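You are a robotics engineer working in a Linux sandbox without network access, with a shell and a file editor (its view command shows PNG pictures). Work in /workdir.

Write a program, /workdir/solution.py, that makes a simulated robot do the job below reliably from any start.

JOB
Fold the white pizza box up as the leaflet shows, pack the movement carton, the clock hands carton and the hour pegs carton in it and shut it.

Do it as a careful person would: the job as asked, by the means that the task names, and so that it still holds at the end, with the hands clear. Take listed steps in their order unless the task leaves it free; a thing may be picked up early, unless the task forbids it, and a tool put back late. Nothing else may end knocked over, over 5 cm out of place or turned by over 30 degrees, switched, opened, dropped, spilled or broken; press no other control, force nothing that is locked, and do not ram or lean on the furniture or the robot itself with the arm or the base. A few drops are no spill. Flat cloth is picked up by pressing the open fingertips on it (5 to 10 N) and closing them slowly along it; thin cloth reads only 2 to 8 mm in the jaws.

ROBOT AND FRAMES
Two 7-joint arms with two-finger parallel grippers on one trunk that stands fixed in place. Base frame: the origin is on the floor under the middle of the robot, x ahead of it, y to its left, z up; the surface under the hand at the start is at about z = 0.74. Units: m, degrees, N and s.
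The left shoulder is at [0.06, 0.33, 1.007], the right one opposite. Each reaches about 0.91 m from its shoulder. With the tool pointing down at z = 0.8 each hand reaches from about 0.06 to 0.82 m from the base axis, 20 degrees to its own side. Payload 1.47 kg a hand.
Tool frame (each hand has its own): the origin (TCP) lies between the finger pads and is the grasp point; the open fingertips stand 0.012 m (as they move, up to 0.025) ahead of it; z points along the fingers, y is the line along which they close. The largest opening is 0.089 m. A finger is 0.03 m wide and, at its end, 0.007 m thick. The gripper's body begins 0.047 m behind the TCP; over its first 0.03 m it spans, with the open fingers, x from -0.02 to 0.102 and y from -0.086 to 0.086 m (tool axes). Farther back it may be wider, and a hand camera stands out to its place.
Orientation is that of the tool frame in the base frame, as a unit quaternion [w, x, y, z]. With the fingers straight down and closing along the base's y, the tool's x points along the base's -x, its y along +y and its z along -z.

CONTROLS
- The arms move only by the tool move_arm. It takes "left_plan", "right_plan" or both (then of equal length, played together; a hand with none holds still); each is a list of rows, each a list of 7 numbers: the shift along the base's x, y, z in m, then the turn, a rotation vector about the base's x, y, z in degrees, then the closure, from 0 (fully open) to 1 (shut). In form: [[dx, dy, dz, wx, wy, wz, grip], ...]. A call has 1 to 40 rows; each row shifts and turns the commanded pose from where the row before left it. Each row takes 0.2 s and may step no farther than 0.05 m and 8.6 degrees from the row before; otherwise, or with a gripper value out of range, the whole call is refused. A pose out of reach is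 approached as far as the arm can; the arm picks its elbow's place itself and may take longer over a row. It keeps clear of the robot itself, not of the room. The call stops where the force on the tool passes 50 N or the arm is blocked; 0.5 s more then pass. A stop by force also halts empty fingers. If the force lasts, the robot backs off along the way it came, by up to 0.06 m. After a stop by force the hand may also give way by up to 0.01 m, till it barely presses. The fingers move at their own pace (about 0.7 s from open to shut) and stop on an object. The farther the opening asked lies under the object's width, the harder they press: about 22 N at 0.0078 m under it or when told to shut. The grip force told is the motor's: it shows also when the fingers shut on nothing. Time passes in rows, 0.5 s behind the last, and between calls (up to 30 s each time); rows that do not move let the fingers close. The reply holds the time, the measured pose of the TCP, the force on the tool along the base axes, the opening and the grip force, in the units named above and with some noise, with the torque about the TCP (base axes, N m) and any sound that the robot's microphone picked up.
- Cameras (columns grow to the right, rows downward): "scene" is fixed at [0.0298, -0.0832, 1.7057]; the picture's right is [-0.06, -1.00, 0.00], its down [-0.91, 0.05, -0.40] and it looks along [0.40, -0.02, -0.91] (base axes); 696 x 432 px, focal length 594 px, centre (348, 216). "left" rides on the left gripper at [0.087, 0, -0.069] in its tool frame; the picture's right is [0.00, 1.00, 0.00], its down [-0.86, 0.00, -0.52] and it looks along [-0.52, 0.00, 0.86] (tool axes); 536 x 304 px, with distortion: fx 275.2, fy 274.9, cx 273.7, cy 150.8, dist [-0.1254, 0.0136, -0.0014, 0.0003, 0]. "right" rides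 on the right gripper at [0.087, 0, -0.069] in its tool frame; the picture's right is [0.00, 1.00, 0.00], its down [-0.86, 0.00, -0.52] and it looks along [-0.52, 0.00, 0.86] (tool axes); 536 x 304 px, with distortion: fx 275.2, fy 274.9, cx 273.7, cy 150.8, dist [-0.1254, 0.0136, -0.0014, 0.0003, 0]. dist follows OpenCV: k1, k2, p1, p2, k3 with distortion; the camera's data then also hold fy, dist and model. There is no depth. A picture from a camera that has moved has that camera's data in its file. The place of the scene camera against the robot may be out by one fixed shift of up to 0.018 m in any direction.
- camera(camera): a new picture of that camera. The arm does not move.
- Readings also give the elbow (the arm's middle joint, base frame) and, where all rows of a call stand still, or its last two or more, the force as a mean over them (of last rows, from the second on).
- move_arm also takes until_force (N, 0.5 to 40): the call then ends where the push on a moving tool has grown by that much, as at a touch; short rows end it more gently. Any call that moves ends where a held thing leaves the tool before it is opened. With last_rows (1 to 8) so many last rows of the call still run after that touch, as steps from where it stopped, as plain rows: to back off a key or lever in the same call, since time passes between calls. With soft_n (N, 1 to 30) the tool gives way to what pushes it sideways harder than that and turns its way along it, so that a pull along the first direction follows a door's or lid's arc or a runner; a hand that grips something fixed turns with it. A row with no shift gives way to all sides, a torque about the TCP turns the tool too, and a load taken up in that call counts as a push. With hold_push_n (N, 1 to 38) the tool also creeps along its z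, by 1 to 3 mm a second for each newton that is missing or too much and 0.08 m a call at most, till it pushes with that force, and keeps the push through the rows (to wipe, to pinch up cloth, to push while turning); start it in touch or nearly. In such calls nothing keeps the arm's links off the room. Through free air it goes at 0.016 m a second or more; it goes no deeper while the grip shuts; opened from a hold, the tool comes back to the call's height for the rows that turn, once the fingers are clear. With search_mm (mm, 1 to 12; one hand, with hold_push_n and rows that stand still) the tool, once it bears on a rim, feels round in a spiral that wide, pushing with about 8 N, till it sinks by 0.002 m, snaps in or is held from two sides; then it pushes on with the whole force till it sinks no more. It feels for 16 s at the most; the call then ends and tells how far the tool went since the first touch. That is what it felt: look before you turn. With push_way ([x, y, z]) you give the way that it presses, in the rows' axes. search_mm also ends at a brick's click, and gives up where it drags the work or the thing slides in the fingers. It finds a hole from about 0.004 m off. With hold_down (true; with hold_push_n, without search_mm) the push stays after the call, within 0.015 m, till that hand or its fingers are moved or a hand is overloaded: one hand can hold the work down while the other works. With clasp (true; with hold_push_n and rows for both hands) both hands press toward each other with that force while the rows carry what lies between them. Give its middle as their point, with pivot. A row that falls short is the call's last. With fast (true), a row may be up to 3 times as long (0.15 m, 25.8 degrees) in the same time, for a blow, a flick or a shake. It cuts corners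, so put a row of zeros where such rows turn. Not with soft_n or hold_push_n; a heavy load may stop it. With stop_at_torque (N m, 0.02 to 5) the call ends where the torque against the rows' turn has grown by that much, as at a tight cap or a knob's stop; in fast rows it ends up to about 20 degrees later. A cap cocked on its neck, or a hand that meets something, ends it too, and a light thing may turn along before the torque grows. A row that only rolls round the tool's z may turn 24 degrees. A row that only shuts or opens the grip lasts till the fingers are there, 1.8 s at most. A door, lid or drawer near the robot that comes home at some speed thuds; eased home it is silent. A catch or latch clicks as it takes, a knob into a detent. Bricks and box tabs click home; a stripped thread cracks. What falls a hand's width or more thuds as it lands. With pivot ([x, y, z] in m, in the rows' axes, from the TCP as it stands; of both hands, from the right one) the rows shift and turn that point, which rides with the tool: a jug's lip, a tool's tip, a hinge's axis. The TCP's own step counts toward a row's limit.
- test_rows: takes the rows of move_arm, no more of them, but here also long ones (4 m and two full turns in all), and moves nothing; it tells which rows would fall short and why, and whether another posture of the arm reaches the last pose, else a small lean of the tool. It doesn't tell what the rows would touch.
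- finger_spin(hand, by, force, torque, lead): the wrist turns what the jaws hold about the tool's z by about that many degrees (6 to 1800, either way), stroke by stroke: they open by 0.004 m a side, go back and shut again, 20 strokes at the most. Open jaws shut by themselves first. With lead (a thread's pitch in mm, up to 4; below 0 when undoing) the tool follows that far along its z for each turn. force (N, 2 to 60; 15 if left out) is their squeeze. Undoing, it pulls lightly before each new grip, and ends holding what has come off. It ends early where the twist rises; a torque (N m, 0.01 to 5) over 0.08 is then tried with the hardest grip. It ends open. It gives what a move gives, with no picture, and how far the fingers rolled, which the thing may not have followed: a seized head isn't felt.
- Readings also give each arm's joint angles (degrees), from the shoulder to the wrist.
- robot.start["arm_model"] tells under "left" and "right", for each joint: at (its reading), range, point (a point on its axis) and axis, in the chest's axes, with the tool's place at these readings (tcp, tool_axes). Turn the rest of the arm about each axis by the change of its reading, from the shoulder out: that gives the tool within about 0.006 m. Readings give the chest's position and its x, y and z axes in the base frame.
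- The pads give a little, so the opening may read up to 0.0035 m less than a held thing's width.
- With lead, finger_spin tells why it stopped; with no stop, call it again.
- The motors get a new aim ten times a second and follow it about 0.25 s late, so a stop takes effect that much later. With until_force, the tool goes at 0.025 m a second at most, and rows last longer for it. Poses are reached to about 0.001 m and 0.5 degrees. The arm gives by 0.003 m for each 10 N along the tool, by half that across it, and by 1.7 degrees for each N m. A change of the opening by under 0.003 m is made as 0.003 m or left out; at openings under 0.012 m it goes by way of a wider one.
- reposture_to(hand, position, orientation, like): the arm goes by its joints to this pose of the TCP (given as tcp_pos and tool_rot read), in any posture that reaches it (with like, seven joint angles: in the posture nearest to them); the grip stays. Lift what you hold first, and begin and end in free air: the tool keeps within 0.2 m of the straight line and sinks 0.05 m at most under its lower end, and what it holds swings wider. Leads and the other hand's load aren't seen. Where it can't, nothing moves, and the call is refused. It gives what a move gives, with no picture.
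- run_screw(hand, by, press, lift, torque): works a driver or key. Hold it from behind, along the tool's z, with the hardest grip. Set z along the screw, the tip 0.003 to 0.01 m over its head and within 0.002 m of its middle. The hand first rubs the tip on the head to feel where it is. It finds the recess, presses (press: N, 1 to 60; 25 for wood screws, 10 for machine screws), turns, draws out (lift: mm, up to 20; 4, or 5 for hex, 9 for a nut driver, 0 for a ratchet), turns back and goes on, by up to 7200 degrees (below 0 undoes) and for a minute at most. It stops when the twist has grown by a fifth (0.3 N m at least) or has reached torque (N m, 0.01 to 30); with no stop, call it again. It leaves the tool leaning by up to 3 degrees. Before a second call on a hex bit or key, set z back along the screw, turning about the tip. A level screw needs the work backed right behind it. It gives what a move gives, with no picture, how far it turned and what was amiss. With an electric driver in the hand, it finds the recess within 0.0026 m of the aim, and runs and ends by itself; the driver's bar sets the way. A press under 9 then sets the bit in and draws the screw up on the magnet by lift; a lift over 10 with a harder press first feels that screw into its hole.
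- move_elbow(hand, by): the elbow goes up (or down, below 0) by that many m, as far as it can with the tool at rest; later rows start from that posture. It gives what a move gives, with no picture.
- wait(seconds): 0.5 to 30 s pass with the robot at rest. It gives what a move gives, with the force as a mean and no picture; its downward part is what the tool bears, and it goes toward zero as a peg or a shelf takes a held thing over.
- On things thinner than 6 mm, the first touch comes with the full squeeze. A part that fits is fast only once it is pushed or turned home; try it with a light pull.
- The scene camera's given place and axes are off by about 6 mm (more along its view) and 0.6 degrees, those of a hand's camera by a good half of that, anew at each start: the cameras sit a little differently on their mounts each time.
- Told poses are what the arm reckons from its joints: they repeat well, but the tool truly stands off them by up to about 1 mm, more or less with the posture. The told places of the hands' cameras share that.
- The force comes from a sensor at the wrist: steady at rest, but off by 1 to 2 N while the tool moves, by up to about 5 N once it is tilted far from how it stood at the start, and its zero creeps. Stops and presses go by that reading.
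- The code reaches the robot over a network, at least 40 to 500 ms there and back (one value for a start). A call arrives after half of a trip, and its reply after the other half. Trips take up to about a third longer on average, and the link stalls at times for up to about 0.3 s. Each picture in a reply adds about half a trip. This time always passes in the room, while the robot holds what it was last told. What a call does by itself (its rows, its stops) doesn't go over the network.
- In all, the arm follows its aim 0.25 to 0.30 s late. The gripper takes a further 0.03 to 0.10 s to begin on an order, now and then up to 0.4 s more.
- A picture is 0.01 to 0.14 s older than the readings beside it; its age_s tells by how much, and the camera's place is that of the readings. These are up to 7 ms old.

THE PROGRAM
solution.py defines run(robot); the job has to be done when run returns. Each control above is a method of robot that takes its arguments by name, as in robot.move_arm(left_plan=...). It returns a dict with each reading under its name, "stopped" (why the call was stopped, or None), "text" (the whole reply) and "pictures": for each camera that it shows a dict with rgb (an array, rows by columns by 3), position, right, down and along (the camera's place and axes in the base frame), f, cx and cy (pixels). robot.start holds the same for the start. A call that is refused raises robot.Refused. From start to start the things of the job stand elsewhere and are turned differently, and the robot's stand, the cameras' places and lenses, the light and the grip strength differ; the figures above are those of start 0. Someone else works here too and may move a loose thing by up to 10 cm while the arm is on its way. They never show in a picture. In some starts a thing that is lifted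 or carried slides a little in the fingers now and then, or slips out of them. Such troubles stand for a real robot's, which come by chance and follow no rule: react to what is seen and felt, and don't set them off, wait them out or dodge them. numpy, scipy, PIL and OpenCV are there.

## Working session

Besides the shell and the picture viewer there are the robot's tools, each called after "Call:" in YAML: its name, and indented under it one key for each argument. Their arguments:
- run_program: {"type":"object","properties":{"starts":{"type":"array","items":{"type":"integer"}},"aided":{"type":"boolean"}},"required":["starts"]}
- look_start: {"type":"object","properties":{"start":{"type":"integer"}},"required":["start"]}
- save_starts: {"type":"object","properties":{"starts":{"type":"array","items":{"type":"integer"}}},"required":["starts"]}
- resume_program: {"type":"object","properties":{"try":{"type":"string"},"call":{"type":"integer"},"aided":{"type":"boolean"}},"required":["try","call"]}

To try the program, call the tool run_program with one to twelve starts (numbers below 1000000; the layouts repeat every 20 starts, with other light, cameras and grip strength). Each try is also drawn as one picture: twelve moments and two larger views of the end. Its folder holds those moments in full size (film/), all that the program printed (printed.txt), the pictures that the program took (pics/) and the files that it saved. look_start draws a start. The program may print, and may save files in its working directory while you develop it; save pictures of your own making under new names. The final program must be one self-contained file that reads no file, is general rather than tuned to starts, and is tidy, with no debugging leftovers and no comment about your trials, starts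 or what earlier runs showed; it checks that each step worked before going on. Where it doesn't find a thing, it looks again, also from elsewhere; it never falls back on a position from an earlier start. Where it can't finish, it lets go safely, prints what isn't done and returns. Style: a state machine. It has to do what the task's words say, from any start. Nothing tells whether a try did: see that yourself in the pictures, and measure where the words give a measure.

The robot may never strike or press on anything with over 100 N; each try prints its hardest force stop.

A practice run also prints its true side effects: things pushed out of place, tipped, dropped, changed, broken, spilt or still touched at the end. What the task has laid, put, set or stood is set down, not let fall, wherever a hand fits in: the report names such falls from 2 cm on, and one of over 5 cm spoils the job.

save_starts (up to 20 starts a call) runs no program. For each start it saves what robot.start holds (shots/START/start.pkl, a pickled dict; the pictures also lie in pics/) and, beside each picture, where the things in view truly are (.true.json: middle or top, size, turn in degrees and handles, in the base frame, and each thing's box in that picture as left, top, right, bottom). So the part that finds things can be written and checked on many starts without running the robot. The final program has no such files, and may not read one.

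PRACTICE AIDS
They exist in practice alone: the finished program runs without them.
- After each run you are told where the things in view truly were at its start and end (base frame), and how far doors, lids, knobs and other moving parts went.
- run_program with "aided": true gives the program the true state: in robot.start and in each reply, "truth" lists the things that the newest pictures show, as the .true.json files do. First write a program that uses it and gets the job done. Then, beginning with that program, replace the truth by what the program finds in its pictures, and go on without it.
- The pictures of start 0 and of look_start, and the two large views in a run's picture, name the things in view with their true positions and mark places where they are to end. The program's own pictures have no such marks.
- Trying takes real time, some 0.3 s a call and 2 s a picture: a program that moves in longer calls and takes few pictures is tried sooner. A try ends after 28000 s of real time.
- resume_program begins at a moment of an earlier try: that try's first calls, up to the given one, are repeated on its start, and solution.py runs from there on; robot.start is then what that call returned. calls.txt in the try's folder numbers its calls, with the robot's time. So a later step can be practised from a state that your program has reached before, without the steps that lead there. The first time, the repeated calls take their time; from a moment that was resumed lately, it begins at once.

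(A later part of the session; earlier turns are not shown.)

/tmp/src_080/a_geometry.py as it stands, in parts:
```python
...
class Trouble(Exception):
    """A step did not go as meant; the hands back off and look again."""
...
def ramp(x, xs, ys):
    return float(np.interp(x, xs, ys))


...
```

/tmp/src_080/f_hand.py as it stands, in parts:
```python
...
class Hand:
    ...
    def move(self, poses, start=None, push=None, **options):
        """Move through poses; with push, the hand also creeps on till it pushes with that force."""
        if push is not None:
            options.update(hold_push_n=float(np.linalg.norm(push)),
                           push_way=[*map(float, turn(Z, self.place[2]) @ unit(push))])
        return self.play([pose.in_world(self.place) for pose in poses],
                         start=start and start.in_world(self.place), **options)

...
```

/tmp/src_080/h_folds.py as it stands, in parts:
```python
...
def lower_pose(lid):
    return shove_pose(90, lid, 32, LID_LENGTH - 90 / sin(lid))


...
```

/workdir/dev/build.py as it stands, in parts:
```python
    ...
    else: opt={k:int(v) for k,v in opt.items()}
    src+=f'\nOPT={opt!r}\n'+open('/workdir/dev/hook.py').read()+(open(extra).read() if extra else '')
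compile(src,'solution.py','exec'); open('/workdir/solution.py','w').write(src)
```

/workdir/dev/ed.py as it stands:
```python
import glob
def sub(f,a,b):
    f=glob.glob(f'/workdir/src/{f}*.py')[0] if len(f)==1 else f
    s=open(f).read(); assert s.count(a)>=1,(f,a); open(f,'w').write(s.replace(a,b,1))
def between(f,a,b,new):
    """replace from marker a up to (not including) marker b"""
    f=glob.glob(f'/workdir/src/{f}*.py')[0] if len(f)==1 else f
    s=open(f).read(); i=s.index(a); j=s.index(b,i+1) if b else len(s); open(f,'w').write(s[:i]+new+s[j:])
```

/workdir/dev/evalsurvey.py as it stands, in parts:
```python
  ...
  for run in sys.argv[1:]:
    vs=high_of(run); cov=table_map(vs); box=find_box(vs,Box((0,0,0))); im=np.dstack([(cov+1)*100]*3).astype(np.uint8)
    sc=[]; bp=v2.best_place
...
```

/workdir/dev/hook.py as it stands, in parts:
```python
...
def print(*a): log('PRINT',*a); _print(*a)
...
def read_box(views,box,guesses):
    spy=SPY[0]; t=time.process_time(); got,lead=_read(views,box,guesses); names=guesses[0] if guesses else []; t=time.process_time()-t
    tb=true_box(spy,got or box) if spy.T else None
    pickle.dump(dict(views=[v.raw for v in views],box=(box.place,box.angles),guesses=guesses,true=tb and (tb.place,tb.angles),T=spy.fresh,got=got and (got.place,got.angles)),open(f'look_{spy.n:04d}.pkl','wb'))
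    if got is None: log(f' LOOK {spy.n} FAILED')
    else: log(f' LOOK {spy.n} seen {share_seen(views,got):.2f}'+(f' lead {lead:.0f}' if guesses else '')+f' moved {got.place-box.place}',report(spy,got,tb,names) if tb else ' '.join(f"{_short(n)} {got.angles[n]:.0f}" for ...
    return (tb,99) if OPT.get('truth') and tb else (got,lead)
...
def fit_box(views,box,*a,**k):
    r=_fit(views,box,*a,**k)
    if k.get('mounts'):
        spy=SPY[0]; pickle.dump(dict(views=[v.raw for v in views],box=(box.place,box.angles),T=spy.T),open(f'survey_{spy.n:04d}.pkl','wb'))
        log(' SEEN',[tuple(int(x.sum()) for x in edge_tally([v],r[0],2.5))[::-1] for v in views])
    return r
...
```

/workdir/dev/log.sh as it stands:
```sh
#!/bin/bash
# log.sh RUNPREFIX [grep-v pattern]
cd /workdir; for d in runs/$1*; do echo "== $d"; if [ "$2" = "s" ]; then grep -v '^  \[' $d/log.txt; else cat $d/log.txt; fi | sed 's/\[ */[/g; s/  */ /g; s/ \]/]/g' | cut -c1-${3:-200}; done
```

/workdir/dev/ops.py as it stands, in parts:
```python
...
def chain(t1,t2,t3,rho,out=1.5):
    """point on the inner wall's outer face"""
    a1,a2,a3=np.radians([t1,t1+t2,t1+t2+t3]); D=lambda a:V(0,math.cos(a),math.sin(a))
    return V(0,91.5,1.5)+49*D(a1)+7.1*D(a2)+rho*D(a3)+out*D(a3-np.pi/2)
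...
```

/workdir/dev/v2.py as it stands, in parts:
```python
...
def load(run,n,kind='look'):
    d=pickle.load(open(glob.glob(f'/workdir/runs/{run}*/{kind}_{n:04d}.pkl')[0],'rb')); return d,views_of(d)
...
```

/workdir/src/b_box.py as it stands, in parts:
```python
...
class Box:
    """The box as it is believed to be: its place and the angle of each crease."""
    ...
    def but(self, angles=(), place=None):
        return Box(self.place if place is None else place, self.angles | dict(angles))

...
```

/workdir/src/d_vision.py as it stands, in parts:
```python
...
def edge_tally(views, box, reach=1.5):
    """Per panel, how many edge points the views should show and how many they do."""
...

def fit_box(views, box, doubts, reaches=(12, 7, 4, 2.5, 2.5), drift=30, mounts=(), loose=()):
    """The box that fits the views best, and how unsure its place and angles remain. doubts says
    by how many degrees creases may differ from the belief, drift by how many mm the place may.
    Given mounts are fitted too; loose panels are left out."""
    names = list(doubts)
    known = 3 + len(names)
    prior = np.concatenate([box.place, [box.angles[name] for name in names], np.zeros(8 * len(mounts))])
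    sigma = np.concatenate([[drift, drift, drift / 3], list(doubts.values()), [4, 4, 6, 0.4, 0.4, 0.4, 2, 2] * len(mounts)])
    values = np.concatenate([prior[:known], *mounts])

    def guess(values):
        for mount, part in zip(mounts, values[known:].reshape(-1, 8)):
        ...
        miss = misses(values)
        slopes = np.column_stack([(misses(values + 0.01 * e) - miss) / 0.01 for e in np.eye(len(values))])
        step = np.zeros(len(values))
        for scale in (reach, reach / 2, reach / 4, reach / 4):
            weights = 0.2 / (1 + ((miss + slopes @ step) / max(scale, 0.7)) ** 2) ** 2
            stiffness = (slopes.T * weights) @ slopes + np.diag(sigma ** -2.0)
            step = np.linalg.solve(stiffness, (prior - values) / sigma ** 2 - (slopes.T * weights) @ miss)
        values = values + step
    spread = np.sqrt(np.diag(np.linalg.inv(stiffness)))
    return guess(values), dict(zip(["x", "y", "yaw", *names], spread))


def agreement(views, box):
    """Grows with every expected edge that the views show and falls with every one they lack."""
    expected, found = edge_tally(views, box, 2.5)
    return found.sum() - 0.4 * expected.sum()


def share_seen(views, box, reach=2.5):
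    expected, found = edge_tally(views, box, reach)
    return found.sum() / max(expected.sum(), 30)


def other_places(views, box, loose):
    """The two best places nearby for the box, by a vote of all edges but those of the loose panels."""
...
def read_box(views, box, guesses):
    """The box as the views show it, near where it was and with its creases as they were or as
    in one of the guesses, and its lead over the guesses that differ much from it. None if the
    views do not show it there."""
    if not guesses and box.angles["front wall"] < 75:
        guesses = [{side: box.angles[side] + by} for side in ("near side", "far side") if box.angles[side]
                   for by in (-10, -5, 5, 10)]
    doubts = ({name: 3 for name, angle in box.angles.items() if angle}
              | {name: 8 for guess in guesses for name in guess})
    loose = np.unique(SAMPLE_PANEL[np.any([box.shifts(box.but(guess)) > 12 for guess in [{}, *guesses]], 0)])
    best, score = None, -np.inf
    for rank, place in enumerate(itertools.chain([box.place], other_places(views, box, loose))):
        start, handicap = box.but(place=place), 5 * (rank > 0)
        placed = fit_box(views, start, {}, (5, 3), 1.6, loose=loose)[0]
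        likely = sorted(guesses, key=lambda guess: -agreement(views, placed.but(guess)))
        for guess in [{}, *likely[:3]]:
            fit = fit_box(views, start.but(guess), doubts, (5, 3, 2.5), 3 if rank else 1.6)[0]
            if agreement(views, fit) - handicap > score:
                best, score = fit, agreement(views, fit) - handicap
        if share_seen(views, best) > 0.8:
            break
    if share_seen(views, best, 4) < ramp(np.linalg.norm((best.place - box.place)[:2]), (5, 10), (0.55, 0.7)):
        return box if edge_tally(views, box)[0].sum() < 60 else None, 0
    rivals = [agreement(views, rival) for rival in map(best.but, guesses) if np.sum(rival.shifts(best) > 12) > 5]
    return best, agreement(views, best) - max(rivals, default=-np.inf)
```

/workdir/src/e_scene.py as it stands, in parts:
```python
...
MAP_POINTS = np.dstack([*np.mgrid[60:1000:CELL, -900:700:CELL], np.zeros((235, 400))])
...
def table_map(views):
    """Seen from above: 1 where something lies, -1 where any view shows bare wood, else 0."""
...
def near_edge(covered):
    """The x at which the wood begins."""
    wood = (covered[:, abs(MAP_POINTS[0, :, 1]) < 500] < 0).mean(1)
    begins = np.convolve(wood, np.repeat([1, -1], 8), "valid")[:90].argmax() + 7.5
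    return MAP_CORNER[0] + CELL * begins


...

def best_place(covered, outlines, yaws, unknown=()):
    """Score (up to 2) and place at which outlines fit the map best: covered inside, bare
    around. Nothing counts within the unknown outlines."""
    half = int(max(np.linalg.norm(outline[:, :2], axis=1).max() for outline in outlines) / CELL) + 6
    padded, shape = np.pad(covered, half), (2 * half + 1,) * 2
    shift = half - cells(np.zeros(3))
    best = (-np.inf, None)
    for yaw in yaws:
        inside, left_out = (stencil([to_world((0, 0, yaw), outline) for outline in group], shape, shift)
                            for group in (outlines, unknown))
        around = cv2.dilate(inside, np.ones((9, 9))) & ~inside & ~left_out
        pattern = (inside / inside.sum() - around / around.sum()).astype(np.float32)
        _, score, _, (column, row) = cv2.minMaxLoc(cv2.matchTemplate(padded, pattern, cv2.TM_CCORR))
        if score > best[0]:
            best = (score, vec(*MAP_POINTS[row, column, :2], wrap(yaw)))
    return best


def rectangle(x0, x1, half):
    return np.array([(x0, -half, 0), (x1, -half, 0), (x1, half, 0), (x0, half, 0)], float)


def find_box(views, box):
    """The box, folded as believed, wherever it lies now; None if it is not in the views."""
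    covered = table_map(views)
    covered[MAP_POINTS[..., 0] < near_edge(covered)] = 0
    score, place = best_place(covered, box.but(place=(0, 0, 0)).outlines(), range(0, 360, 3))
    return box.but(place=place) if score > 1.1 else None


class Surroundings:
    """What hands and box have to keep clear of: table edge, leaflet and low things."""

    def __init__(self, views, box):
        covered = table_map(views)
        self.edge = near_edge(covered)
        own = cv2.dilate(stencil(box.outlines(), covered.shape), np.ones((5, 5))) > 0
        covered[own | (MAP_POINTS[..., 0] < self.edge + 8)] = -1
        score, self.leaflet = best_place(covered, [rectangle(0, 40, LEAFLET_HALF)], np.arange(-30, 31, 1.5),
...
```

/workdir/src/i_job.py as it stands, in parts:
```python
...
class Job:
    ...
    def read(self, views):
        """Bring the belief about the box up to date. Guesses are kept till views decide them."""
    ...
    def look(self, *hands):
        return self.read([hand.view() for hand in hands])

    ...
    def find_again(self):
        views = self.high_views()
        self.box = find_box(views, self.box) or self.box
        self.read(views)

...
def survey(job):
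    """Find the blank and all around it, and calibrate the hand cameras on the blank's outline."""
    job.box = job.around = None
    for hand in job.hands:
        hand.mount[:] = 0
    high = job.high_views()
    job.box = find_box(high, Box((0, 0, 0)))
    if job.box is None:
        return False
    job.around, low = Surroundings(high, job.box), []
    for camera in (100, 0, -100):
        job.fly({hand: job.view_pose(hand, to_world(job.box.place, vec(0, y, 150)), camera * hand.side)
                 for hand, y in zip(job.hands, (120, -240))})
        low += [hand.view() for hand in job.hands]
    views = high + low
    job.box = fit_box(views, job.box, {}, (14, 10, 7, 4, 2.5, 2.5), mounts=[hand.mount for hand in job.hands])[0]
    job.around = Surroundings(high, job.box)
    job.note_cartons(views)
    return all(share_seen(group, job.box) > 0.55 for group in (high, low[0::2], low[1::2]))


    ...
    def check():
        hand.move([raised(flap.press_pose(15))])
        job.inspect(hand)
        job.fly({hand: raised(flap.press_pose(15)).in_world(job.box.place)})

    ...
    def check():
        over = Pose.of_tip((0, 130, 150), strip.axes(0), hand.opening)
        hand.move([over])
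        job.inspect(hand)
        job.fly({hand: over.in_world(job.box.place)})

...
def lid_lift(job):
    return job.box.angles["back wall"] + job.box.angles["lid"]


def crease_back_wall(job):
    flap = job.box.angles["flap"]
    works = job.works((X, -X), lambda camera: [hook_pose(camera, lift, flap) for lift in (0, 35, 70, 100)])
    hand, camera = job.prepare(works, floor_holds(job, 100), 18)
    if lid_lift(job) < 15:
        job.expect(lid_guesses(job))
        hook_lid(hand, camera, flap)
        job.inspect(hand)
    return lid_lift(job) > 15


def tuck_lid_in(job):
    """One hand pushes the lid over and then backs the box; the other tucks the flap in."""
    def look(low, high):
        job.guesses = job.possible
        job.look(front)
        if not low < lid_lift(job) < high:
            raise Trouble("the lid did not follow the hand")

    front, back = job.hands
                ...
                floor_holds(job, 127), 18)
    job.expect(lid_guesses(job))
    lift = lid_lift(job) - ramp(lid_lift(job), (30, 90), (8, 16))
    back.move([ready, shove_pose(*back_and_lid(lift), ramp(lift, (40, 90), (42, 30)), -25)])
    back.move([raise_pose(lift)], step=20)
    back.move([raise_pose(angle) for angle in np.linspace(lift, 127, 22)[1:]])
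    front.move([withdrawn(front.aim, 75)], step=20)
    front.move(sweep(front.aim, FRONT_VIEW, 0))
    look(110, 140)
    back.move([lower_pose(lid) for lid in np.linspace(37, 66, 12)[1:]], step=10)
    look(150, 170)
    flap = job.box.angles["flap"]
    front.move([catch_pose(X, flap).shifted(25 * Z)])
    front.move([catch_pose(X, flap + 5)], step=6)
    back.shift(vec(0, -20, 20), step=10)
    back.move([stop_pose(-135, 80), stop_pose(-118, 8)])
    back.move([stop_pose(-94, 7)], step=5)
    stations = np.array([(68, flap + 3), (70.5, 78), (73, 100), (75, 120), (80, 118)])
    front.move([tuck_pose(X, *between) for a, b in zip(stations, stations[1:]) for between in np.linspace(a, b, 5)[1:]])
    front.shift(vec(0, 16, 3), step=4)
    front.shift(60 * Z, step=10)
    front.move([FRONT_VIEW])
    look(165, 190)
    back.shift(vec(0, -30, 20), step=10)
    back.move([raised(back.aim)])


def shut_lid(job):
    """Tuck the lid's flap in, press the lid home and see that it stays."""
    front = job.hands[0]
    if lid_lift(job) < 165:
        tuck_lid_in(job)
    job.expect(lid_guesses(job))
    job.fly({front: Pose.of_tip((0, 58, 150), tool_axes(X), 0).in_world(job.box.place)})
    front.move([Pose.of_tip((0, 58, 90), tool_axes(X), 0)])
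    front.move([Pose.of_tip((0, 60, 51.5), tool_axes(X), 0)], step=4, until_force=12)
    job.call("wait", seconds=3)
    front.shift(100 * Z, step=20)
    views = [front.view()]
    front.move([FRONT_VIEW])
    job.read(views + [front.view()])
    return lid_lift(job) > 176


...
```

View /workdir/v/a.png

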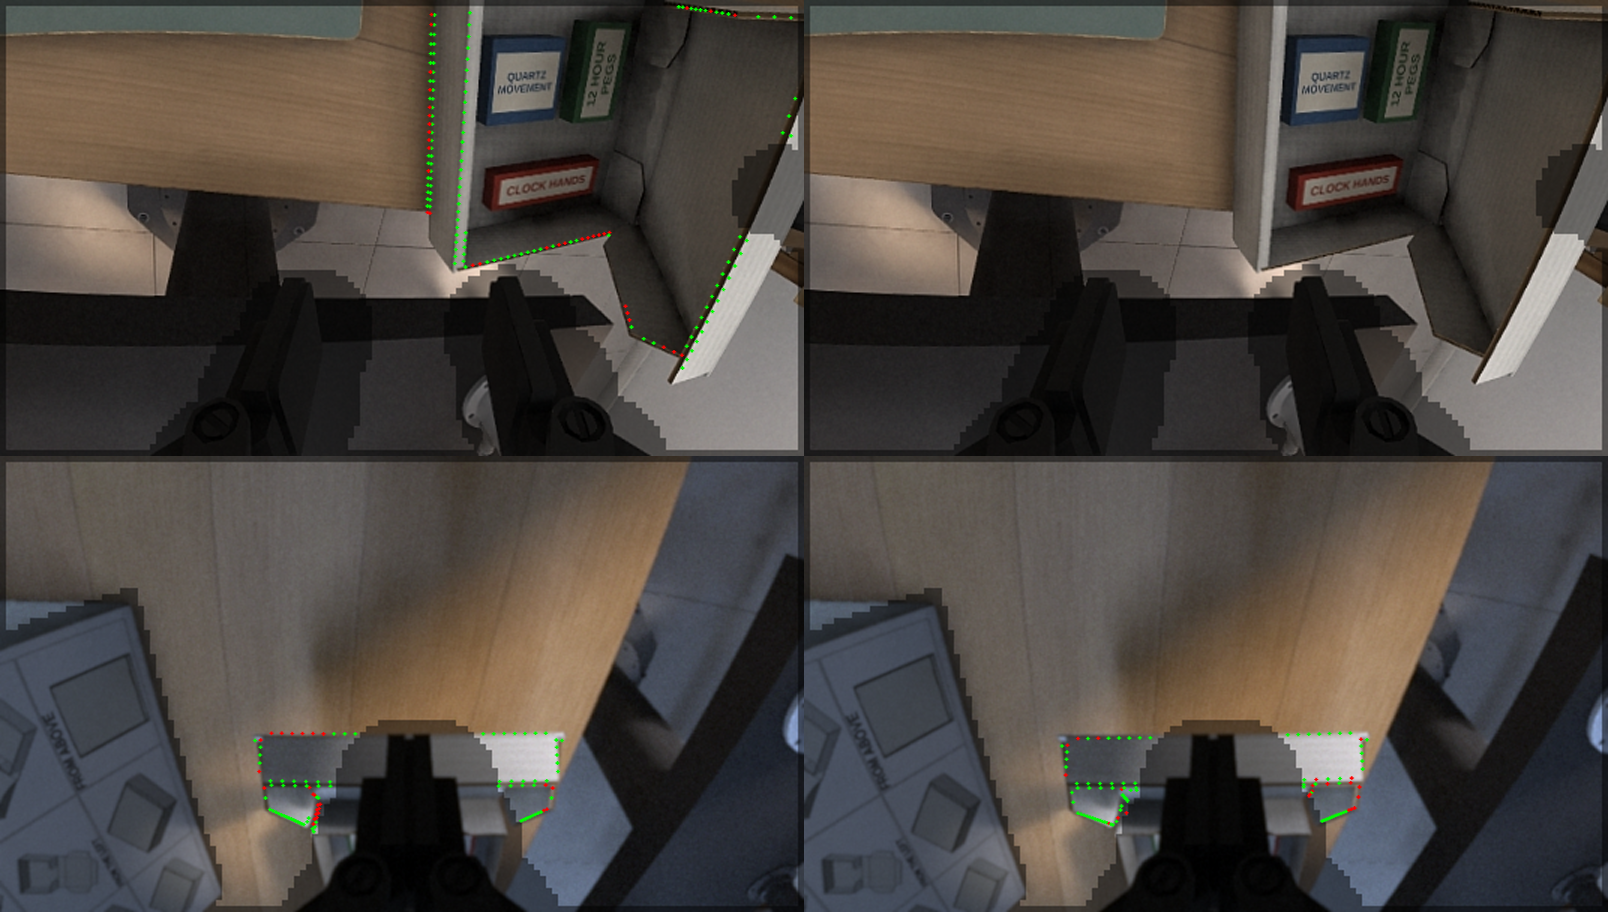

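```bash
cd /workdir/dev; export OMP_NUM_THREADS=1 OPENBLAS_NUM_THREADS=1; python3 - <<'E'
from ed import *
sub('d','''    spread = np.sqrt(np.diag(np.linalg.inv(stiffness)))
    return guess(values), dict(zip(["x", "y", "yaw", *names], spread))''','    return guess(values)')
sub('d','''    """The box that fits the views best, and how unsure its place and angles remain. doubts says
    by how many degrees creases may differ from the belief, drift by how many mm the place may.
    Given mounts are fitted too; loose panels are left out."""''','''    """The box that fits the views best. doubts says by how many degrees creases may differ from
    the belief, drift by how many mm the place may. Given mounts are fitted too; loose panels are
    left out."""''')
sub('d',"doubts, reaches=(12, 7, 4, 2.5, 2.5), drift=30,","doubts, reaches, drift=30,")
sub('i',"mounts=[hand.mount for hand in job.hands])[0]","mounts=[hand.mount for hand in job.hands])")
sub('d','''def share_seen(views, box, reach=2.5):
    expected, found = edge_tally(views, box, reach)
    return found.sum() / max(expected.sum(), 30)''','''def share_seen(views, box, reach=2.5, loose=()):
    """The share of the expected edges that is seen, with or without those of the loose panels."""
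    expected, found = tally = np.array(edge_tally(views, box, reach))
    firm_expected, firm_found = np.delete(tally, list(loose), 1)
    return max(found.sum() / max(expected.sum(), 30), firm_found.sum() / max(firm_expected.sum(), 70))''')
between('d','    for rank, place in enumerate(itertools.chain(','    rivals = ','''    for rank, place in enumerate(itertools.chain([box.place], other_places(views, box, loose))):
        start, handicap = box.but(place=place), min(rank, 1) * (5 + np.linalg.norm((place - box.place) * (1, 1, 3)) / 4)
        placed = fit_box(views, start, {}, (5, 3), 1.6, loose=loose)
        likely = sorted(guesses, key=lambda guess: -agreement(views, placed.but(guess)))
        for guess in [{}, *likely[:3]]:
            fit = fit_box(views, start.but(guess), doubts, (7, 4, 3, 2.5), 3 if rank else 1.6)
            if agreement(views, fit) - handicap > score:
                best, score = fit, agreement(views, fit) - handicap
        if share_seen(views, best) > 0.8:
            break
    if share_seen(views, best, 4, loose) < ramp(np.linalg.norm((best.place - box.place)[:2]), (5, 10), (0.55, 0.7)):
        return box if edge_tally(views, box)[0].sum() < 60 else None, 0
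''')
sub('e','def best_place(covered, outlines, yaws, unknown=()):','def best_place(covered, outlines, yaws, unknown=(), within=None):')
sub('e','''    around. Nothing counts within the unknown outlines."""''','''    around. Nothing counts inside the unknown outlines; within masks the places to try."""''')
sub('e',"cv2.TM_CCORR))","cv2.TM_CCORR), within)")
between('e','def find_box(views, box):','class Surroundings','''def find_box(views, last=None):
    """The flat blank anywhere, or the box as it was last seen within 150 mm of that place; None
    if it is not in the views. A raised lid hides some of the table behind the box."""
    covered, box = table_map(views), last or Box((0, 0, 0))
    covered[MAP_POINTS[..., 0] < near_edge(covered)] = 0
    within = np.uint8(np.linalg.norm(MAP_POINTS[..., :2] - box.place[:2], axis=-1) < 150) if last else None
    outlines = box.but(place=(0, 0, 0)).outlines()
    low = [outline for outline in outlines if outline[:, 2].max() < 60]
    behind = [rectangle(-160, 160, 140) - 230 * Y] * (len(low) < len(outlines))
    score, place = best_place(covered, low, box.place[2] + (np.arange(-45, 46, 3) if last else np.arange(0, 360, 3)), behind, within)
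    return box.but(place=place) if score > 1.1 else None


''')
sub('i',"find_box(high, Box((0, 0, 0)))","find_box(high)")
sub('i','''        self.box = find_box(views, self.box) or self.box
        self.read(views)''','''        if read_box(views, self.box, self.guesses)[0] is None:
            self.box = find_box(views, self.box) or self.box
        self.read(views)''')
sub('i','''    def look(low, high):
        job.guesses = job.possible
        job.look(front)
        if not low < lid_lift(job) < high:
            raise Trouble("the lid did not follow the hand")
''','''    def check(angles):
        job.box, job.guesses = job.box.but(angles), job.possible
        job.look(front)
        if abs(lid_lift(job) - angles["back wall"] - angles["lid"]) > 12:
            raise Trouble("the lid did not follow the hand")
''')
sub('i','''    look(110, 140)
''','')
sub('i','''    look(150, 170)
    flap = job.box.angles["flap"]
''','''    flap = job.box.angles["flap"]
    check({"back wall": 90, "lid": 66})
    back.move([lower_pose(66)], step=5)
''')
sub('i','''    look(165, 190)
''','''    check({"back wall": 87, "lid": 84, "flap": 89})
''')
sub('i','''    front = job.hands[0]
    if lid_lift(job) < 165:''','''    front = job.hands[0]
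    if job.guesses:
        job.find_again()
    if lid_lift(job) < 165:''')
sub('/workdir/dev/hook.py',"edge_tally([v],r[0],2.5)","edge_tally([v],r,2.5)")
sub('/workdir/dev/evalsurvey.py',"box=find_box(vs,Box((0,0,0)))","box=find_box(vs)"); sub('/workdir/dev/evalsurvey.py',"find_box(vs,Box((0,0,0)))","find_box(vs)")
E
cd ..; (python3 dev/evallid.py 083 lid 1 > /tmp/p1 2>&1 & python3 dev/evallid.py 083 rest 3 > /tmp/p2 2>&1; wait); cat /tmp/p1 /tmp/p2; python3 - <<'E'
import sys; sys.path.insert(0,'dev')
from v2 import *
for run,n in (('083_start22',463),('083_start22',497),('083_start34',545),('083_start29',509)):
    d,vs=load(run,n); tb=Box(*d['true'])
    for off in ((90,30,10),(-40,-80,-15)):
        b=find_box(vs,tb.but(place=tb.place+off)); r=b and read_box(vs,b,d['guesses'])[0]; print(run,n,b and b.place-tb.place,r and r.place-tb.place)
E
```

```text
083_22/0447 n1 d14 [ 3.6 -0.9 -0. ] seen 0.65 lead 6 lid 56/32 back wall 89/90 flap 54/56
083_34/0527 n2 d35 [-0.1 36.5 -2.6] seen 0.71 lead 0 lid 23/14 back wall 29/90 flap 49/52
083_34/0532 n1 d1 [-0.7  1.1  0.6] seen 0.00 lead 0 lid 24/14 back wall 90/42 flap 50/52
69 fails 0 undecided 8.0 err [ 1.72  2.63 14.8 ] yaw [0.11 0.27 1.28] angle [ 0.72  2.34 54.2 ] share [0.   0.65 0.81] 2.8s
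083_26/0176 n1 d4 [-4.6  2.3  1.4] seen 0.73 lead inf
147 fails 0 undecided 12.0 err [1.41 2.69 4.17] yaw [0.11 0.31 0.77] angle [0.   1.5  4.23] share [0.63 0.72 0.88] 1.0s
083_start22 463 [ 9.4 -0.1  4. ] [ 0.6 -0.5 -0.2]
083_start22 463 [ 9.4 -0.1  3. ] [4.1 0.2 1.1]
083_start22 497 [ 9.3  0.1 -2. ] [ 3.  -0.3 -1. ]
083_start22 497 [ 9.3  0.1 -0. ] [ 4.6 -0.1 -0.1]
083_start34 545 [37.7 -1.   1. ] [-0.7  0.4 -0. ]
083_start34 545 [37.7 -1.  -3. ] [-0.7  0.7 -0. ]
083_start29 509 [-1.1 -4.2  1. ] [-1.3 -1.9  0.1]
083_start29 509 [26.9 -0.2 -3. ] [-1.3 -0.9  0. ]
```

```bash
cd /workdir; dev/log.sh 083_start25 x 170 | sed -n '/STATE 4 .* try 1/,/STATE 5/p' | grep -vE 'lower_to|touch_down|come_down|slide_box|lift_off' | head -50; echo; dev/log.sh 083_start26 s 170 | sed -n '/STATE 1 /,/STATE 3/p'; dev/log.sh 083_start26 x 170 | sed -n '/STATE 7 .* try 1/,/STATE 7 .*try 2/p' | tail -22
```

```text
STATE 4 turn in the far front ear try 1 call 122 t 233 06:20:34
 PLAN margin 10 box [430. -136.1 -27.5] work right cam180 lean0@-180 [65. 63. 23.] hold left cam-60 lean35@-150 [0. -50. 7.] 0.0s
 [124] 246 fly l[-71.3 -84.5 124.] F[0.5 -0.3 0.] w0 left hand out of reach, approached as far as the arm can=row 21 (row 21: the arm would meet the other arm; short by 0
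PRINT turn in the far front ear: the left hand fell short in row 21 (row 21: the arm would meet the other arm; short by 0.008 m and 5.0 degrees)
FAILED turn in the far front ear
STATE 4 turn in the far front ear try 2 call 124 t 246 06:20:48
 PLAN margin 10 box [430. -136.1 -27.5] work right cam180 lean0@-180 [65. 63. 23.] hold left cam-60 lean35@-150 [0. -50. 7.] 0.0s
 [125] 248 fly l[-71.5 -84.4 124.] F[0.4 -0.1 0.] w0 left hand out of reach, approached as far as the arm can=row 2 (row 2: the arm would meet the other arm; short by 0.0
PRINT turn in the far front ear: the left hand fell short in row 2 (row 2: the arm would meet the other arm; short by 0.007 m and 6.0 degrees)
FAILED turn in the far front ear
STATE 4 turn in the far front ear try 3 call 125 t 248 06:20:50
 PLAN margin 10 box [430. -136.1 -27.5] work right cam180 lean0@-180 [65. 63. 23.] hold left cam-60 lean35@-150 [0. -50. 7.] 0.0s
 [126] 250 fly l[-71.5 -84.4 124.] F[0.5 -0.2 0.1] w0 left hand out of reach, approached as far as the arm can=row 2 (row 2: the arm would meet the other arm; short by 0.
PRINT turn in the far front ear: the left hand fell short in row 2 (row 2: the arm would meet the other arm; short by 0.007 m and 6.0 degrees)
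FAILED turn in the far front ear
STATE 4 turn in the far front ear try 4 call 126 t 250 06:20:53
 PLAN margin 22 box [430. -136.1 -27.5] -> [386. -120. -16.] work left cam90 lean0@-180 [68. 61. 23.] hold right cam-0 lean35@-90 [0. -50. 7.] 0.9s
 [128] 258 raise_elbow right elbow off 48 right hand out of reach, approached as far as the arm can=row 1
 [130] 262 raise_elbow left elbow off 51 left hand out of reach, approached as far as the arm can=row 1
 LOOK 131 seen 0.96 moved [-0.4 -0.3 -0.] err 1.6 0.6 0.22 
 LOOK 138 seen 0.93 moved [-1.6 0.2 -0.] err 1.9 1.1 0.22 
 PLAN margin 24 box [384.4 -119.8 -16.] work left cam90 lean0@-180 [68. 61. 23.] hold right cam-0 lean35@-90 [0. -50. 7.] 0.0s
 [141] 281 raise_elbow right elbow off 55 right hand out of reach, approached as far as the arm can=row 1
 LOOK 143 seen 0.92 moved [-0.6 -1.2 0.1] err 1.3 -0.1 0.36 
 [147] 289 hold r[-0.3 -52.9 4.2] F[-0.2 -2.3 18.9] w0
 LOOK 148 seen 0.88 moved [0.1 0.4 -0.2] err 0.5 -0.2 0.12 
 [149] 290 turn_ear_in l[143.6 106.1 61.7] F[0.2 -0.1 -0.1] w0
 [151] 300 turn_ear_in l[75.3 56.6 23.2] F[-0.2 0.2 0.3] w0
 [152] 303 turn_ear_in l[75.1 56.7 23.3] F[-0.3 0.3 0.1] w0 r[-0.2 -53.2 4.2] F[-0.2 -2.2 18.9] w0
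 [153] 306 turn_ear_in l[69.5 117. 74.7] F[0.2 -0. 0.1] w0
 [154] 307 fold_ear l[82.5 126.2 125.] F[0.3 -0.2 0.] w0
 LOOK 155 seen 0.88 lead 11 moved [0.3 1. -0.] err 0.7 0.5 0.20 fs 74/74 ffe 92/90
 DONE 156
STATE 5 turn in the near back ear try 1 call 156 t 310 06:22:16

STATE 1 raise the near side try 1 call 25 t 44 06:15:32
 PLAN margin 24 box [523.5 -76.4 6.1] work left cam-90 lean0@-180 [-69. 0. 23.] hold right cam30 lean35@-60 [40. 0. 7.] 0.1s
 LOOK 29 seen 0.79 moved [0.2 0.2 -0.2] err -0.3 2.2 -0.25 
 LOOK 34 seen 0.86 moved [-0. 0.7 0.] err -0.6 2.5 -0.08 
 LOOK 46 seen 0.86 lead 0 moved [3.5 2.1 -0.3] err 2.2 4.3 -0.07 ns 48/52 nfe 0/0 nbe 0/0
 LOOK 48 seen 0.92 lead 25 moved [-1.4 -0.6 0.] err 0.8 3.7 -0.03 ns 50/52 nfe -1/0 nbe 2/0
 LOOK 62 seen 0.82 lead 5 moved [-0.4 0.2 -0.] err 0.4 4.1 -0.05 ns 87/88 nfe -35/-33 nbe -35/-33
 DONE 63
STATE 2 raise the far side try 1 call 63 t 122 06:17:36
 PLAN margin 24 box [525.3 -73.7 5.7] work right cam90 lean0@-180 [69. 0. 23.] hold left cam-150 lean35@120 [-20. 35. 7.] 0.1s
 LOOK 67 seen 0.79 moved [-0.8 -3.2 0.4] err -0.1 1.0 0.26 
 LOOK 72 seen 0.90 moved [0.6 0.7 0.1] err -0.2 2.7 0.36 ns 92/88
 LOOK 84 seen 0.93 lead 4 moved [1.6 -1.1 -2.] err 4.4 2.8 -0.55 fs 55/50 ffe 0/0 fbe 0/0
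 LOOK 97 seen 0.87 lead 9 moved [-1.4 0.1 0.5] err 2.9 2.9 -0.08 fs 85/83 ffe -18/-3 fbe -18/-3
 DONE 98
STATE 3 turn in the near front ear try 1 call 98 t 188 06:19:20
STATE 7 fold and lock the front wall try 1 call 184 t 377 06:23:51
 PLAN margin 13 box [494.6 -62.2 8.2] work left cam0 lean12@-90 [0. 91. 18.] hold right cam-0 lean35@-90 [0. -55. 7.] 0.0s
 [186] 382 raise_elbow right elbow off 64 right hand out of reach, approached as far as the arm can=row 1
 LOOK 189 seen 0.92 moved [0.2 -0.5 -0.1] err -1.1 0.9 0.33 
 [190] 385 come_down_on r[-0.3 -96. 64.5] F[-0. -0.3 0.3] w0
 [191] 388 lower_to r[0.7 -63. 19.2] F[0.1 -0.3 0.4] w0
 [192] 390 touch_down r[0.2 -58.1 5.6] F[0.2 -0.8 1.7] w0 STOP touch
 [193] 392 hold r[0.3 -57.9 4.] F[-1.8 -2.5 31.2] w0
 LOOK 194 seen 0.99 moved [-0.4 0.8 -0.2] err -2.3 1.0 0.05 
 [195] 393 get_under l[4.3 170.2 66.] F[0.4 0.1 0.4] w62
 [196] 396 lower_to l[4.1 168.4 9.9] F[0.6 -0.1 0.6] w62
 [197] 397 touch_down l[3.8 168.4 6.6] F[0.4 -0.3 0.3] w62 STOP touch
 [198] 398 touch_down l[3.9 168.5 5.9] F[0.3 -0.1 0.2] w62 STOP touch
 [199] 400 get_under l[4.4 154.8 7.2] F[0.1 1.3 3.8] w62
 [200] 402 get_under l[4.8 145.7 9.] F[-0.6 0.4 3.3] w62
 [201] 404 get_under l[-1. 137.2 9.2] F[0.4 1.9 3.1] w62
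 [202] 406 get_under l[1. 114.6 26.1] F[0.3 -0.2 0.3] w62
PRINT fold and lock the front wall: the edge slipped off the finger
 [203] 408 retreat l[0.8 114.7 124.9] F[0.4 0. 0.2] w62
 [204] 410 lift_off r[-2.4 -137.7 123.7] F[0.1 0.2 0.7] w0
FAILED fold and lock the front wall
STATE 7 fold and lock the front wall try 2 call 204 t 410 06:24:35
```

```bash
cd /workdir; for s in 22 31; do dev/log.sh 083_start$s x 170 | sed -n '/STATE 11 .* try 1/,/STATE 11 .*try 2/p' | tail -11; done;  dev/log.sh 083_start34 x 170 | sed -n '/STATE 12 .* try 1/,/STATE 14/p' | grep -vE 'raise_elbow|slide_box|lower_to|lift_off'
```

```text
 CARTON 349 movem [473. 1. 99.] floor 11 h 22 misfit 0.5 true [473. 1. 23.] 9.0 0
 CARTON 349 clock [459. 85. 10.] floor 12 h 16 misfit 0.8 true [459. 85. 20.] 9.0 0
 CARTON 349 hour [447. 160. 10.] floor 10 h 18 misfit 0.6 true [447. 159. 21.] 9.0 0
 CARTON 349 movem [473. 1. 99.] floor 11 h 22 misfit 0.5 true [473. 1. 23.] 9.0 0
 [350] 693 take_carton l[154.1 176.4 59.5] F[-0. -0.5 0.9] w74
 [351] 695 take_carton l[154.7 176.6 34.3] F[0.2 -0.4 1.5] w74 STOP touch
 [352] 697 retreat l[154.1 176. 125.4] F[-0.2 -0.6 0.9] w74
 CARTON 353 movem [496. 22. 98.] floor 11 h 22 misfit 0.5 true [496. 21. 23.] 9.0 0
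PRINT pack the first carton: the fingers did not get down beside the movement carton
FAILED pack the first carton
STATE 11 pack the first carton try 2 call 353 t 697 06:31:46
 CARTON 365 movem [593. 137. 88.] floor 12 h 22 misfit 0.6 true [593. 138. 23.] 88.0 0
 CARTON 365 clock [507. 139. 88.] floor 10 h 16 misfit 0.4 true [508. 140. 20.] 88.0 0
 CARTON 365 hour [433. 142. 88.] floor 13 h 18 misfit 0.6 true [433. 142. 21.] 88.0 0
 CARTON 365 movem [593. 137. 88.] floor 12 h 22 misfit 0.6 true [593. 138. 23.] 88.0 0
 [366] 719 take_carton l[50.2 327.9 60.4] F[0.5 0.1 -0.1] w74
 [367] 721 take_carton l[50.2 326.8 34.1] F[0.4 0.2 0.3] w74 STOP touch
 [368] 723 retreat l[50. 327.7 125.6] F[0.5 -0. -0.3] w74
 CARTON 369 movem [572. 173. 89.] floor 13 h 22 misfit 0.6 true [571. 173. 23.] 89.0 0
PRINT pack the first carton: the fingers did not get down beside the movement carton
FAILED pack the first carton
STATE 11 pack the first carton try 2 call 369 t 723 06:32:55
STATE 12 pack the second carton try 1 call 402 t 790 06:33:51
 PLAN margin 24 box [464.5 -200. -0.4] work left cam-90 lean0@-180 [-57. -4. 6.] hold - 0.0s
 LOOK 404 seen 0.85 moved [0.5 -0.4 -0.1] err 0.6 -1.5 -0.12 
 CARTON 406 clock [464. 86. 76.] floor 10 h 16 misfit 0.4 true [465. 87. 20.] -104.0 0
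 CARTON 406 hour [537. 69. 76.] floor 12 h 18 misfit 0.5 true [538. 69. 21.] -104.0 0
 CARTON 406 clock [464. 86. 76.] floor 10 h 16 misfit 0.4 true [465. 87. 20.] -104.0 0
 [407] 801 take_carton l[-2.9 286.6 60.8] F[-0.5 0.4 0.5] w48
 [408] 804 take_carton l[-3.3 286. 12.1] F[-0.8 0.1 0.9] w48 STOP touch
 CARTON 409 clock [465. 86. 76.] floor 12 h 16 misfit 0.3 true [465. 87. 20.] -104.0 0
 [410] 806 take_carton l[-3.2 287. 15.1] F[-0. 0.4 1.2] w32
 [411] 808 carry l[-13.7 229.8 67.7] F[-0.6 0.3 0.3] w28 STOP stopped in row 7 (left hand): the held thing left the tool; the commanded pose is now the measured one
PRINT pack the second carton: stopped in row 7 (left hand): the held thing left the tool; the commanded pose is now the measured one
 [412] 810 retreat l[-13.5 229.8 124.8] F[-0.5 0.1 0.1] w28
FAILED pack the second carton
STATE 12 pack the second carton try 2 call 412 t 810 06:34:12
 LOOK 429 seen 0.86 moved [-0.9 1.5 0.2] err -0.3 0.0 0.02 
 CARTON 429 clock [461. 60. 62.] floor 13 h 16 misfit 0.5 true [461. 62. 20.] -118.0 0
 CARTON 429 hour [540. 73. 77.] floor 8 h 18 misfit 0.4 true [538. 69. 21.] -104.0 0
 PLAN margin 24 box [464.1 -199. -0.4] work left cam-90 lean0@-180 [-57. -4. 6.] hold - 0.0s
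 LOOK 432 seen 0.95 moved [-0. -0.8 -0.2] err -0.4 -0.8 -0.17 
 CARTON 434 clock [461. 61. 62.] floor 12 h 16 misfit 0.5 true [461. 62. 20.] -118.0 0
 CARTON 434 hour [537. 69. 76.] floor 12 h 18 misfit 0.8 true [538. 69. 21.] -104.0 0
 CARTON 434 clock [461. 61. 62.] floor 12 h 16 misfit 0.5 true [461. 62. 20.] -118.0 0
 [435] 853 take_carton l[-5.7 260.2 60.1] F[-0.1 0.1 0.3] w48
 [436] 857 take_carton l[-5.2 260. 12.] F[-0.4 0.1 0.7] w48 STOP touch
 CARTON 437 clock [461. 61. 62.] floor 12 h 16 misfit 0.4 true [461. 62. 20.] -118.0 0
 [438] 859 take_carton l[-6.7 261. 14.5] F[-0.7 0.3 0.3] w32
 [439] 864 carry l[-56.1 -3.9 68.2] F[-0.5 0.2 -0.1] w32
 CARTON 440 clock [408. -203. 89.] floor 66 h 16 misfit 0.8 true [409. -202. 74.] 90.0 0
 [441] 865 carry l[-57.5 -4. 68.] F[-0.5 0.3 0.] w32
 [442] 868 carry l[-56.2 -3.7 20.7] F[-0.5 0.3 0.] w32
 [443] 870 carry l[-56.3 -4.6 5.7] F[-0.4 0.2 0.3] w32 STOP touch
 [444] 871 pack l[-56.3 -4.5 7.] F[-0.4 0.5 0.6] w44
 [445] 873 pack l[-56.5 -4. 125.2] F[-0.6 0.2 0.2] w44
 LOOK 446 seen 0.82 moved [-0.4 -0.3 -0.] err 0.2 -1.1 -0.21 
 CARTON 446 clock [407. -202. 89.] floor 1 h 16 misfit 0.4 true [408. -203. 11.] 90.0 0
 DONE 446
STATE 13 pack the third carton try 1 call 446 t 873 06:35:23
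 PLAN margin 24 box [463.7 -200.1 -0.6] work right cam0 lean0@-180 [30. -40. 6.] hold - 0.0s
 LOOK 449 seen 0.65 moved [-0.3 2. -0.] err -0.1 0.9 -0.24 
 CARTON 452 hour [538. 70. 77.] floor 10 h 18 misfit 0.7 true [538. 69. 21.] -104.0 0
 CARTON 452 hour [538. 70. 77.] floor 10 h 18 misfit 0.7 true [538. 69. 21.] -104.0 0
 [453] 887 take_carton r[72.1 268.4 59.5] F[-0.8 0.2 0.6] w58
 [454] 891 take_carton r[71.6 268.2 11.9] F[-0.5 -1. 1.] w58 STOP touch
 CARTON 455 hour [537. 70. 76.] floor 10 h 18 misfit 0.9 true [538. 69. 21.] -104.0 0
 [456] 893 take_carton r[71.5 268.7 15.1] F[-0.3 -0. 2.] w42
 [457] 894 carry r[57.4 170.8 69.1] F[-0.8 -0.3 0.5] w38 STOP stopped in row 6 (right hand): the held thing left the tool; the commanded pose is now the measured one
PRINT pack the third carton: stopped in row 6 (right hand): the held thing left the tool; the commanded pose is now the measured one
 [458] 896 retreat r[57.4 170.1 125.7] F[-0.8 -0.3 0.1] w38
FAILED pack the third carton
STATE 13 pack the third carton try 2 call 458 t 896 06:35:46
 LOOK 471 seen 0.85 moved [-0.5 -0.8 0.3] err -0.5 0.1 0.05 
 CARTON 471 hour [536. 41. 69.] floor 9 h 18 misfit 0.4 true [534. 43. 21.] -112.0 0
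 PLAN margin 24 box [462.9 -199. -0.3] work right cam0 lean0@-180 [30. -40. 6.] hold - 0.0s
 LOOK 474 seen 0.68 moved [0.6 0.7 -0.3] err 0.1 0.8 -0.24 
 CARTON 477 hour [534. 43. 68.] floor 7 h 18 misfit 0.8 true [534. 43. 21.] -112.0 0
 CARTON 477 hour [534. 43. 68.] floor 7 h 18 misfit 0.8 true [534. 43. 21.] -112.0 0
 [478] 937 take_carton r[67.3 242.1 60.6] F[-0.8 -0.1 0.1] w58
 [479] 940 take_carton r[67.9 242.2 12.] F[-0.7 -0.7 2.] w58 STOP touch
 CARTON 480 hour [534. 43. 67.] floor 9 h 18 misfit 1.2 true [534. 43. 21.] -112.0 0
 [481] 943 take_carton r[67.9 242.2 16.2] F[-1.2 -1. 2.7] w42
 [482] 947 carry r[30.6 -39.4 69.1] F[-0.7 -0.4 0.1] w42
 CARTON 483 hour [494. -240. 180.] floor 63 h 18 misfit 0.9 true [495. -240. 74.] 179.0 0
 [484] 948 carry r[30.3 -40.4 68.3] F[-1. -0.3 0.3] w42
 [485] 951 carry r[28.9 -39.5 20.5] F[-0.4 -0.3 0.2] w42
 [486] 953 carry r[29.8 -40.3 7.1] F[-0.7 -0.5 0.5] w42 STOP touch
 [487] 954 pack r[29.8 -40.3 8.8] F[-0.6 -0.6 0.3] w54
 [488] 955 pack r[29.1 -40.3 125.] F[-1. -0.5 0.6] w54
 LOOK 489 seen 0.66 moved [-0.1 -0.1 0.] err -0.0 0.7 -0.23 
 CARTON 489 hour [492. -240. 180.] floor -5 h 18 misfit 0.8 true [495. -240. 12.] 180.0 0
 DONE 489
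STATE 14 crease the back wall try 1 call 489 t 955 06:36:51
```

```bash
cd /workdir; python3 - <<'E'
import pickle,glob
def nm(n): return n.replace('white pizza box ','')
for d in sorted(glob.glob('runs/083*')):
    o=d[9:]
    for i in (3,4,5,6,7):
        s=pickle.load(open(f'{d}/state_{i:02d}.pkl','rb')); T=s['T']; g=lambda n:f"{T[n]['now']:.0f}" if n in T else '?'
        o+=f" | {g('near side')} {g('far side')}"
    print(o,'ears',*[g(f'{a} {b} ear') for b in ('front','back') for a in ('near','far')])
E
dev/log.sh 083_start25 s 170 | sed -n '/STATE 2 /,/STATE 3/p'; grep -h "STATE" runs/083*/log.txt | grep -v "try 1" | awk '{print $2}' | sort | uniq -c
```

```text
start20 | 85 86 | 80 86 | 80 79 | 79 86 | 79 78 ears 84 86 86 87
start22 | 82 85 | 80 85 | 87 80 | 79 80 | 79 78 ears 86 83 88 87
start25 | 86 84 | 79 84 | 87 74 | 80 74 | 87 78 ears 85 90 86 86
start26 | 88 83 | 85 83 | 90 77 | 82 77 | 82 78 ears 84 84 88 86
start29 | 85 86 | 79 86 | 86 79 | 80 79 | 80 78 ears 86 85 86 85
start31 | 87 85 | 80 85 | 80 80 | 80 80 | 80 78 ears 87 84 87 87
start34 | 85 86 | 79 86 | 86 78 | 79 78 | 86 79 ears 84 86 87 86
start47 | 84 86 | 81 86 | 81 80 | 79 80 | 88 78 ears 86 86 87 86
STATE 2 raise the far side try 1 call 64 t 115 06:17:29
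 PLAN margin 15 box [431.5 -136.3 -27.] work right cam-90 lean0@-180 [69. 0. 23.] hold left cam30 lean24@120 [-40. 35. 6.] 0.1s
 LOOK 68 seen 0.87 moved [-0.3 -0.4 -0.1] err 1.7 0.3 0.18 
 LOOK 73 seen 1.00 moved [0.1 -0.7 -0.2] err 1.4 0.4 -0.01 
 LOOK 85 seen 0.93 lead 1 moved [-0. -0.5 -0.3] err 3.3 -0.3 0.42 fs 53/51 ffe 0/-0 fbe 0/0
 LOOK 87 seen 0.95 lead 22 moved [-0.5 -0.1 -0.2] err 2.8 -0.4 0.26 fs 52/51 ffe 0/-0 fbe 1/0
 LOOK 101 seen 0.96 lead 0 moved [-1.4 0.4 -0.1] err 1.5 -0.0 0.12 fs 83/84 ffe -0/-11 fbe 0/-11
 LOOK 103 seen 0.82 lead 43 moved [-0.1 0.3 0.] err 1.4 0.4 0.16 fs 83/84 ffe -11/-11 fbe -11/-11
 DONE 105
STATE 3 turn in the near front ear try 1 call 105 t 200 06:19:44
      2 11
      1 12
      1 13
     15 15
      3 4
      3 7
```

```bash
cd /workdir; wc -l src/*; grep -n "wariness" src/*.py; cat dev/build.py
```

```text
  119 src/a_geometry.py
  125 src/b_box.py
   54 src/c_arm.py
  246 src/d_vision.py
  171 src/e_scene.py
  183 src/f_hand.py
  170 src/g_plan.py
  334 src/h_folds.py
  578 src/i_job.py
 1980 total
src/f_hand.py:94:                    self.job.planner.wariness += 15 * ("other arm" in reply[key])
src/g_plan.py:35:        self.wariness = 0  # further mm that the arms keep between them
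src/g_plan.py:84:                    gaps = 0.7 * (arm_gap(held_balls[useful], balls).reshape(len(useful), -1).min(1) - self.wariness)
src/i_job.py:571:            index, job.tries, job.planner.wariness = index + 1, 1, 0
#!/usr/bin/env python3
# build.py final | build.py [truth=1] [last=N] [tries=N] [resume=RUN:INDEX] [extra=file]
import sys,glob,pickle,base64,zlib
src=''.join(open(f).read().rstrip()+'\n\n\n' for f in sorted(glob.glob('/workdir/src/*.py'))).rstrip()+'\n'
if sys.argv[1:]!=['final']:
    opt={k:v for k,v in (a.split('=') for a in sys.argv[1:])}
    extra=opt.pop('extra',None)
    if 'resume' in opt:
        run,i=opt.pop('resume').split(':'); d=glob.glob(f'/workdir/runs/{run}*')[0]
        s=pickle.load(open(f'{d}/state_{int(i):02d}.pkl','rb')); s.pop('start')
        print('resume',d.split('/')[-1],'call',s['call'],'time',s['time'],[l for l in open(d+'/calls.txt') if l.split()[0]==str(s['call'])])
        opt=dict(call=s['call'])|{k:int(v) for k,v in opt.items()}|dict(state=base64.b64encode(zlib.compress(pickle.dumps(s))).decode())
    else: opt={k:int(v) for k,v in opt.items()}
    src+=f'\nOPT={opt!r}\n'+open('/workdir/dev/hook.py').read()+(open(extra).read() if extra else '')
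compile(src,'solution.py','exec'); open('/workdir/solution.py','w').write(src)
```

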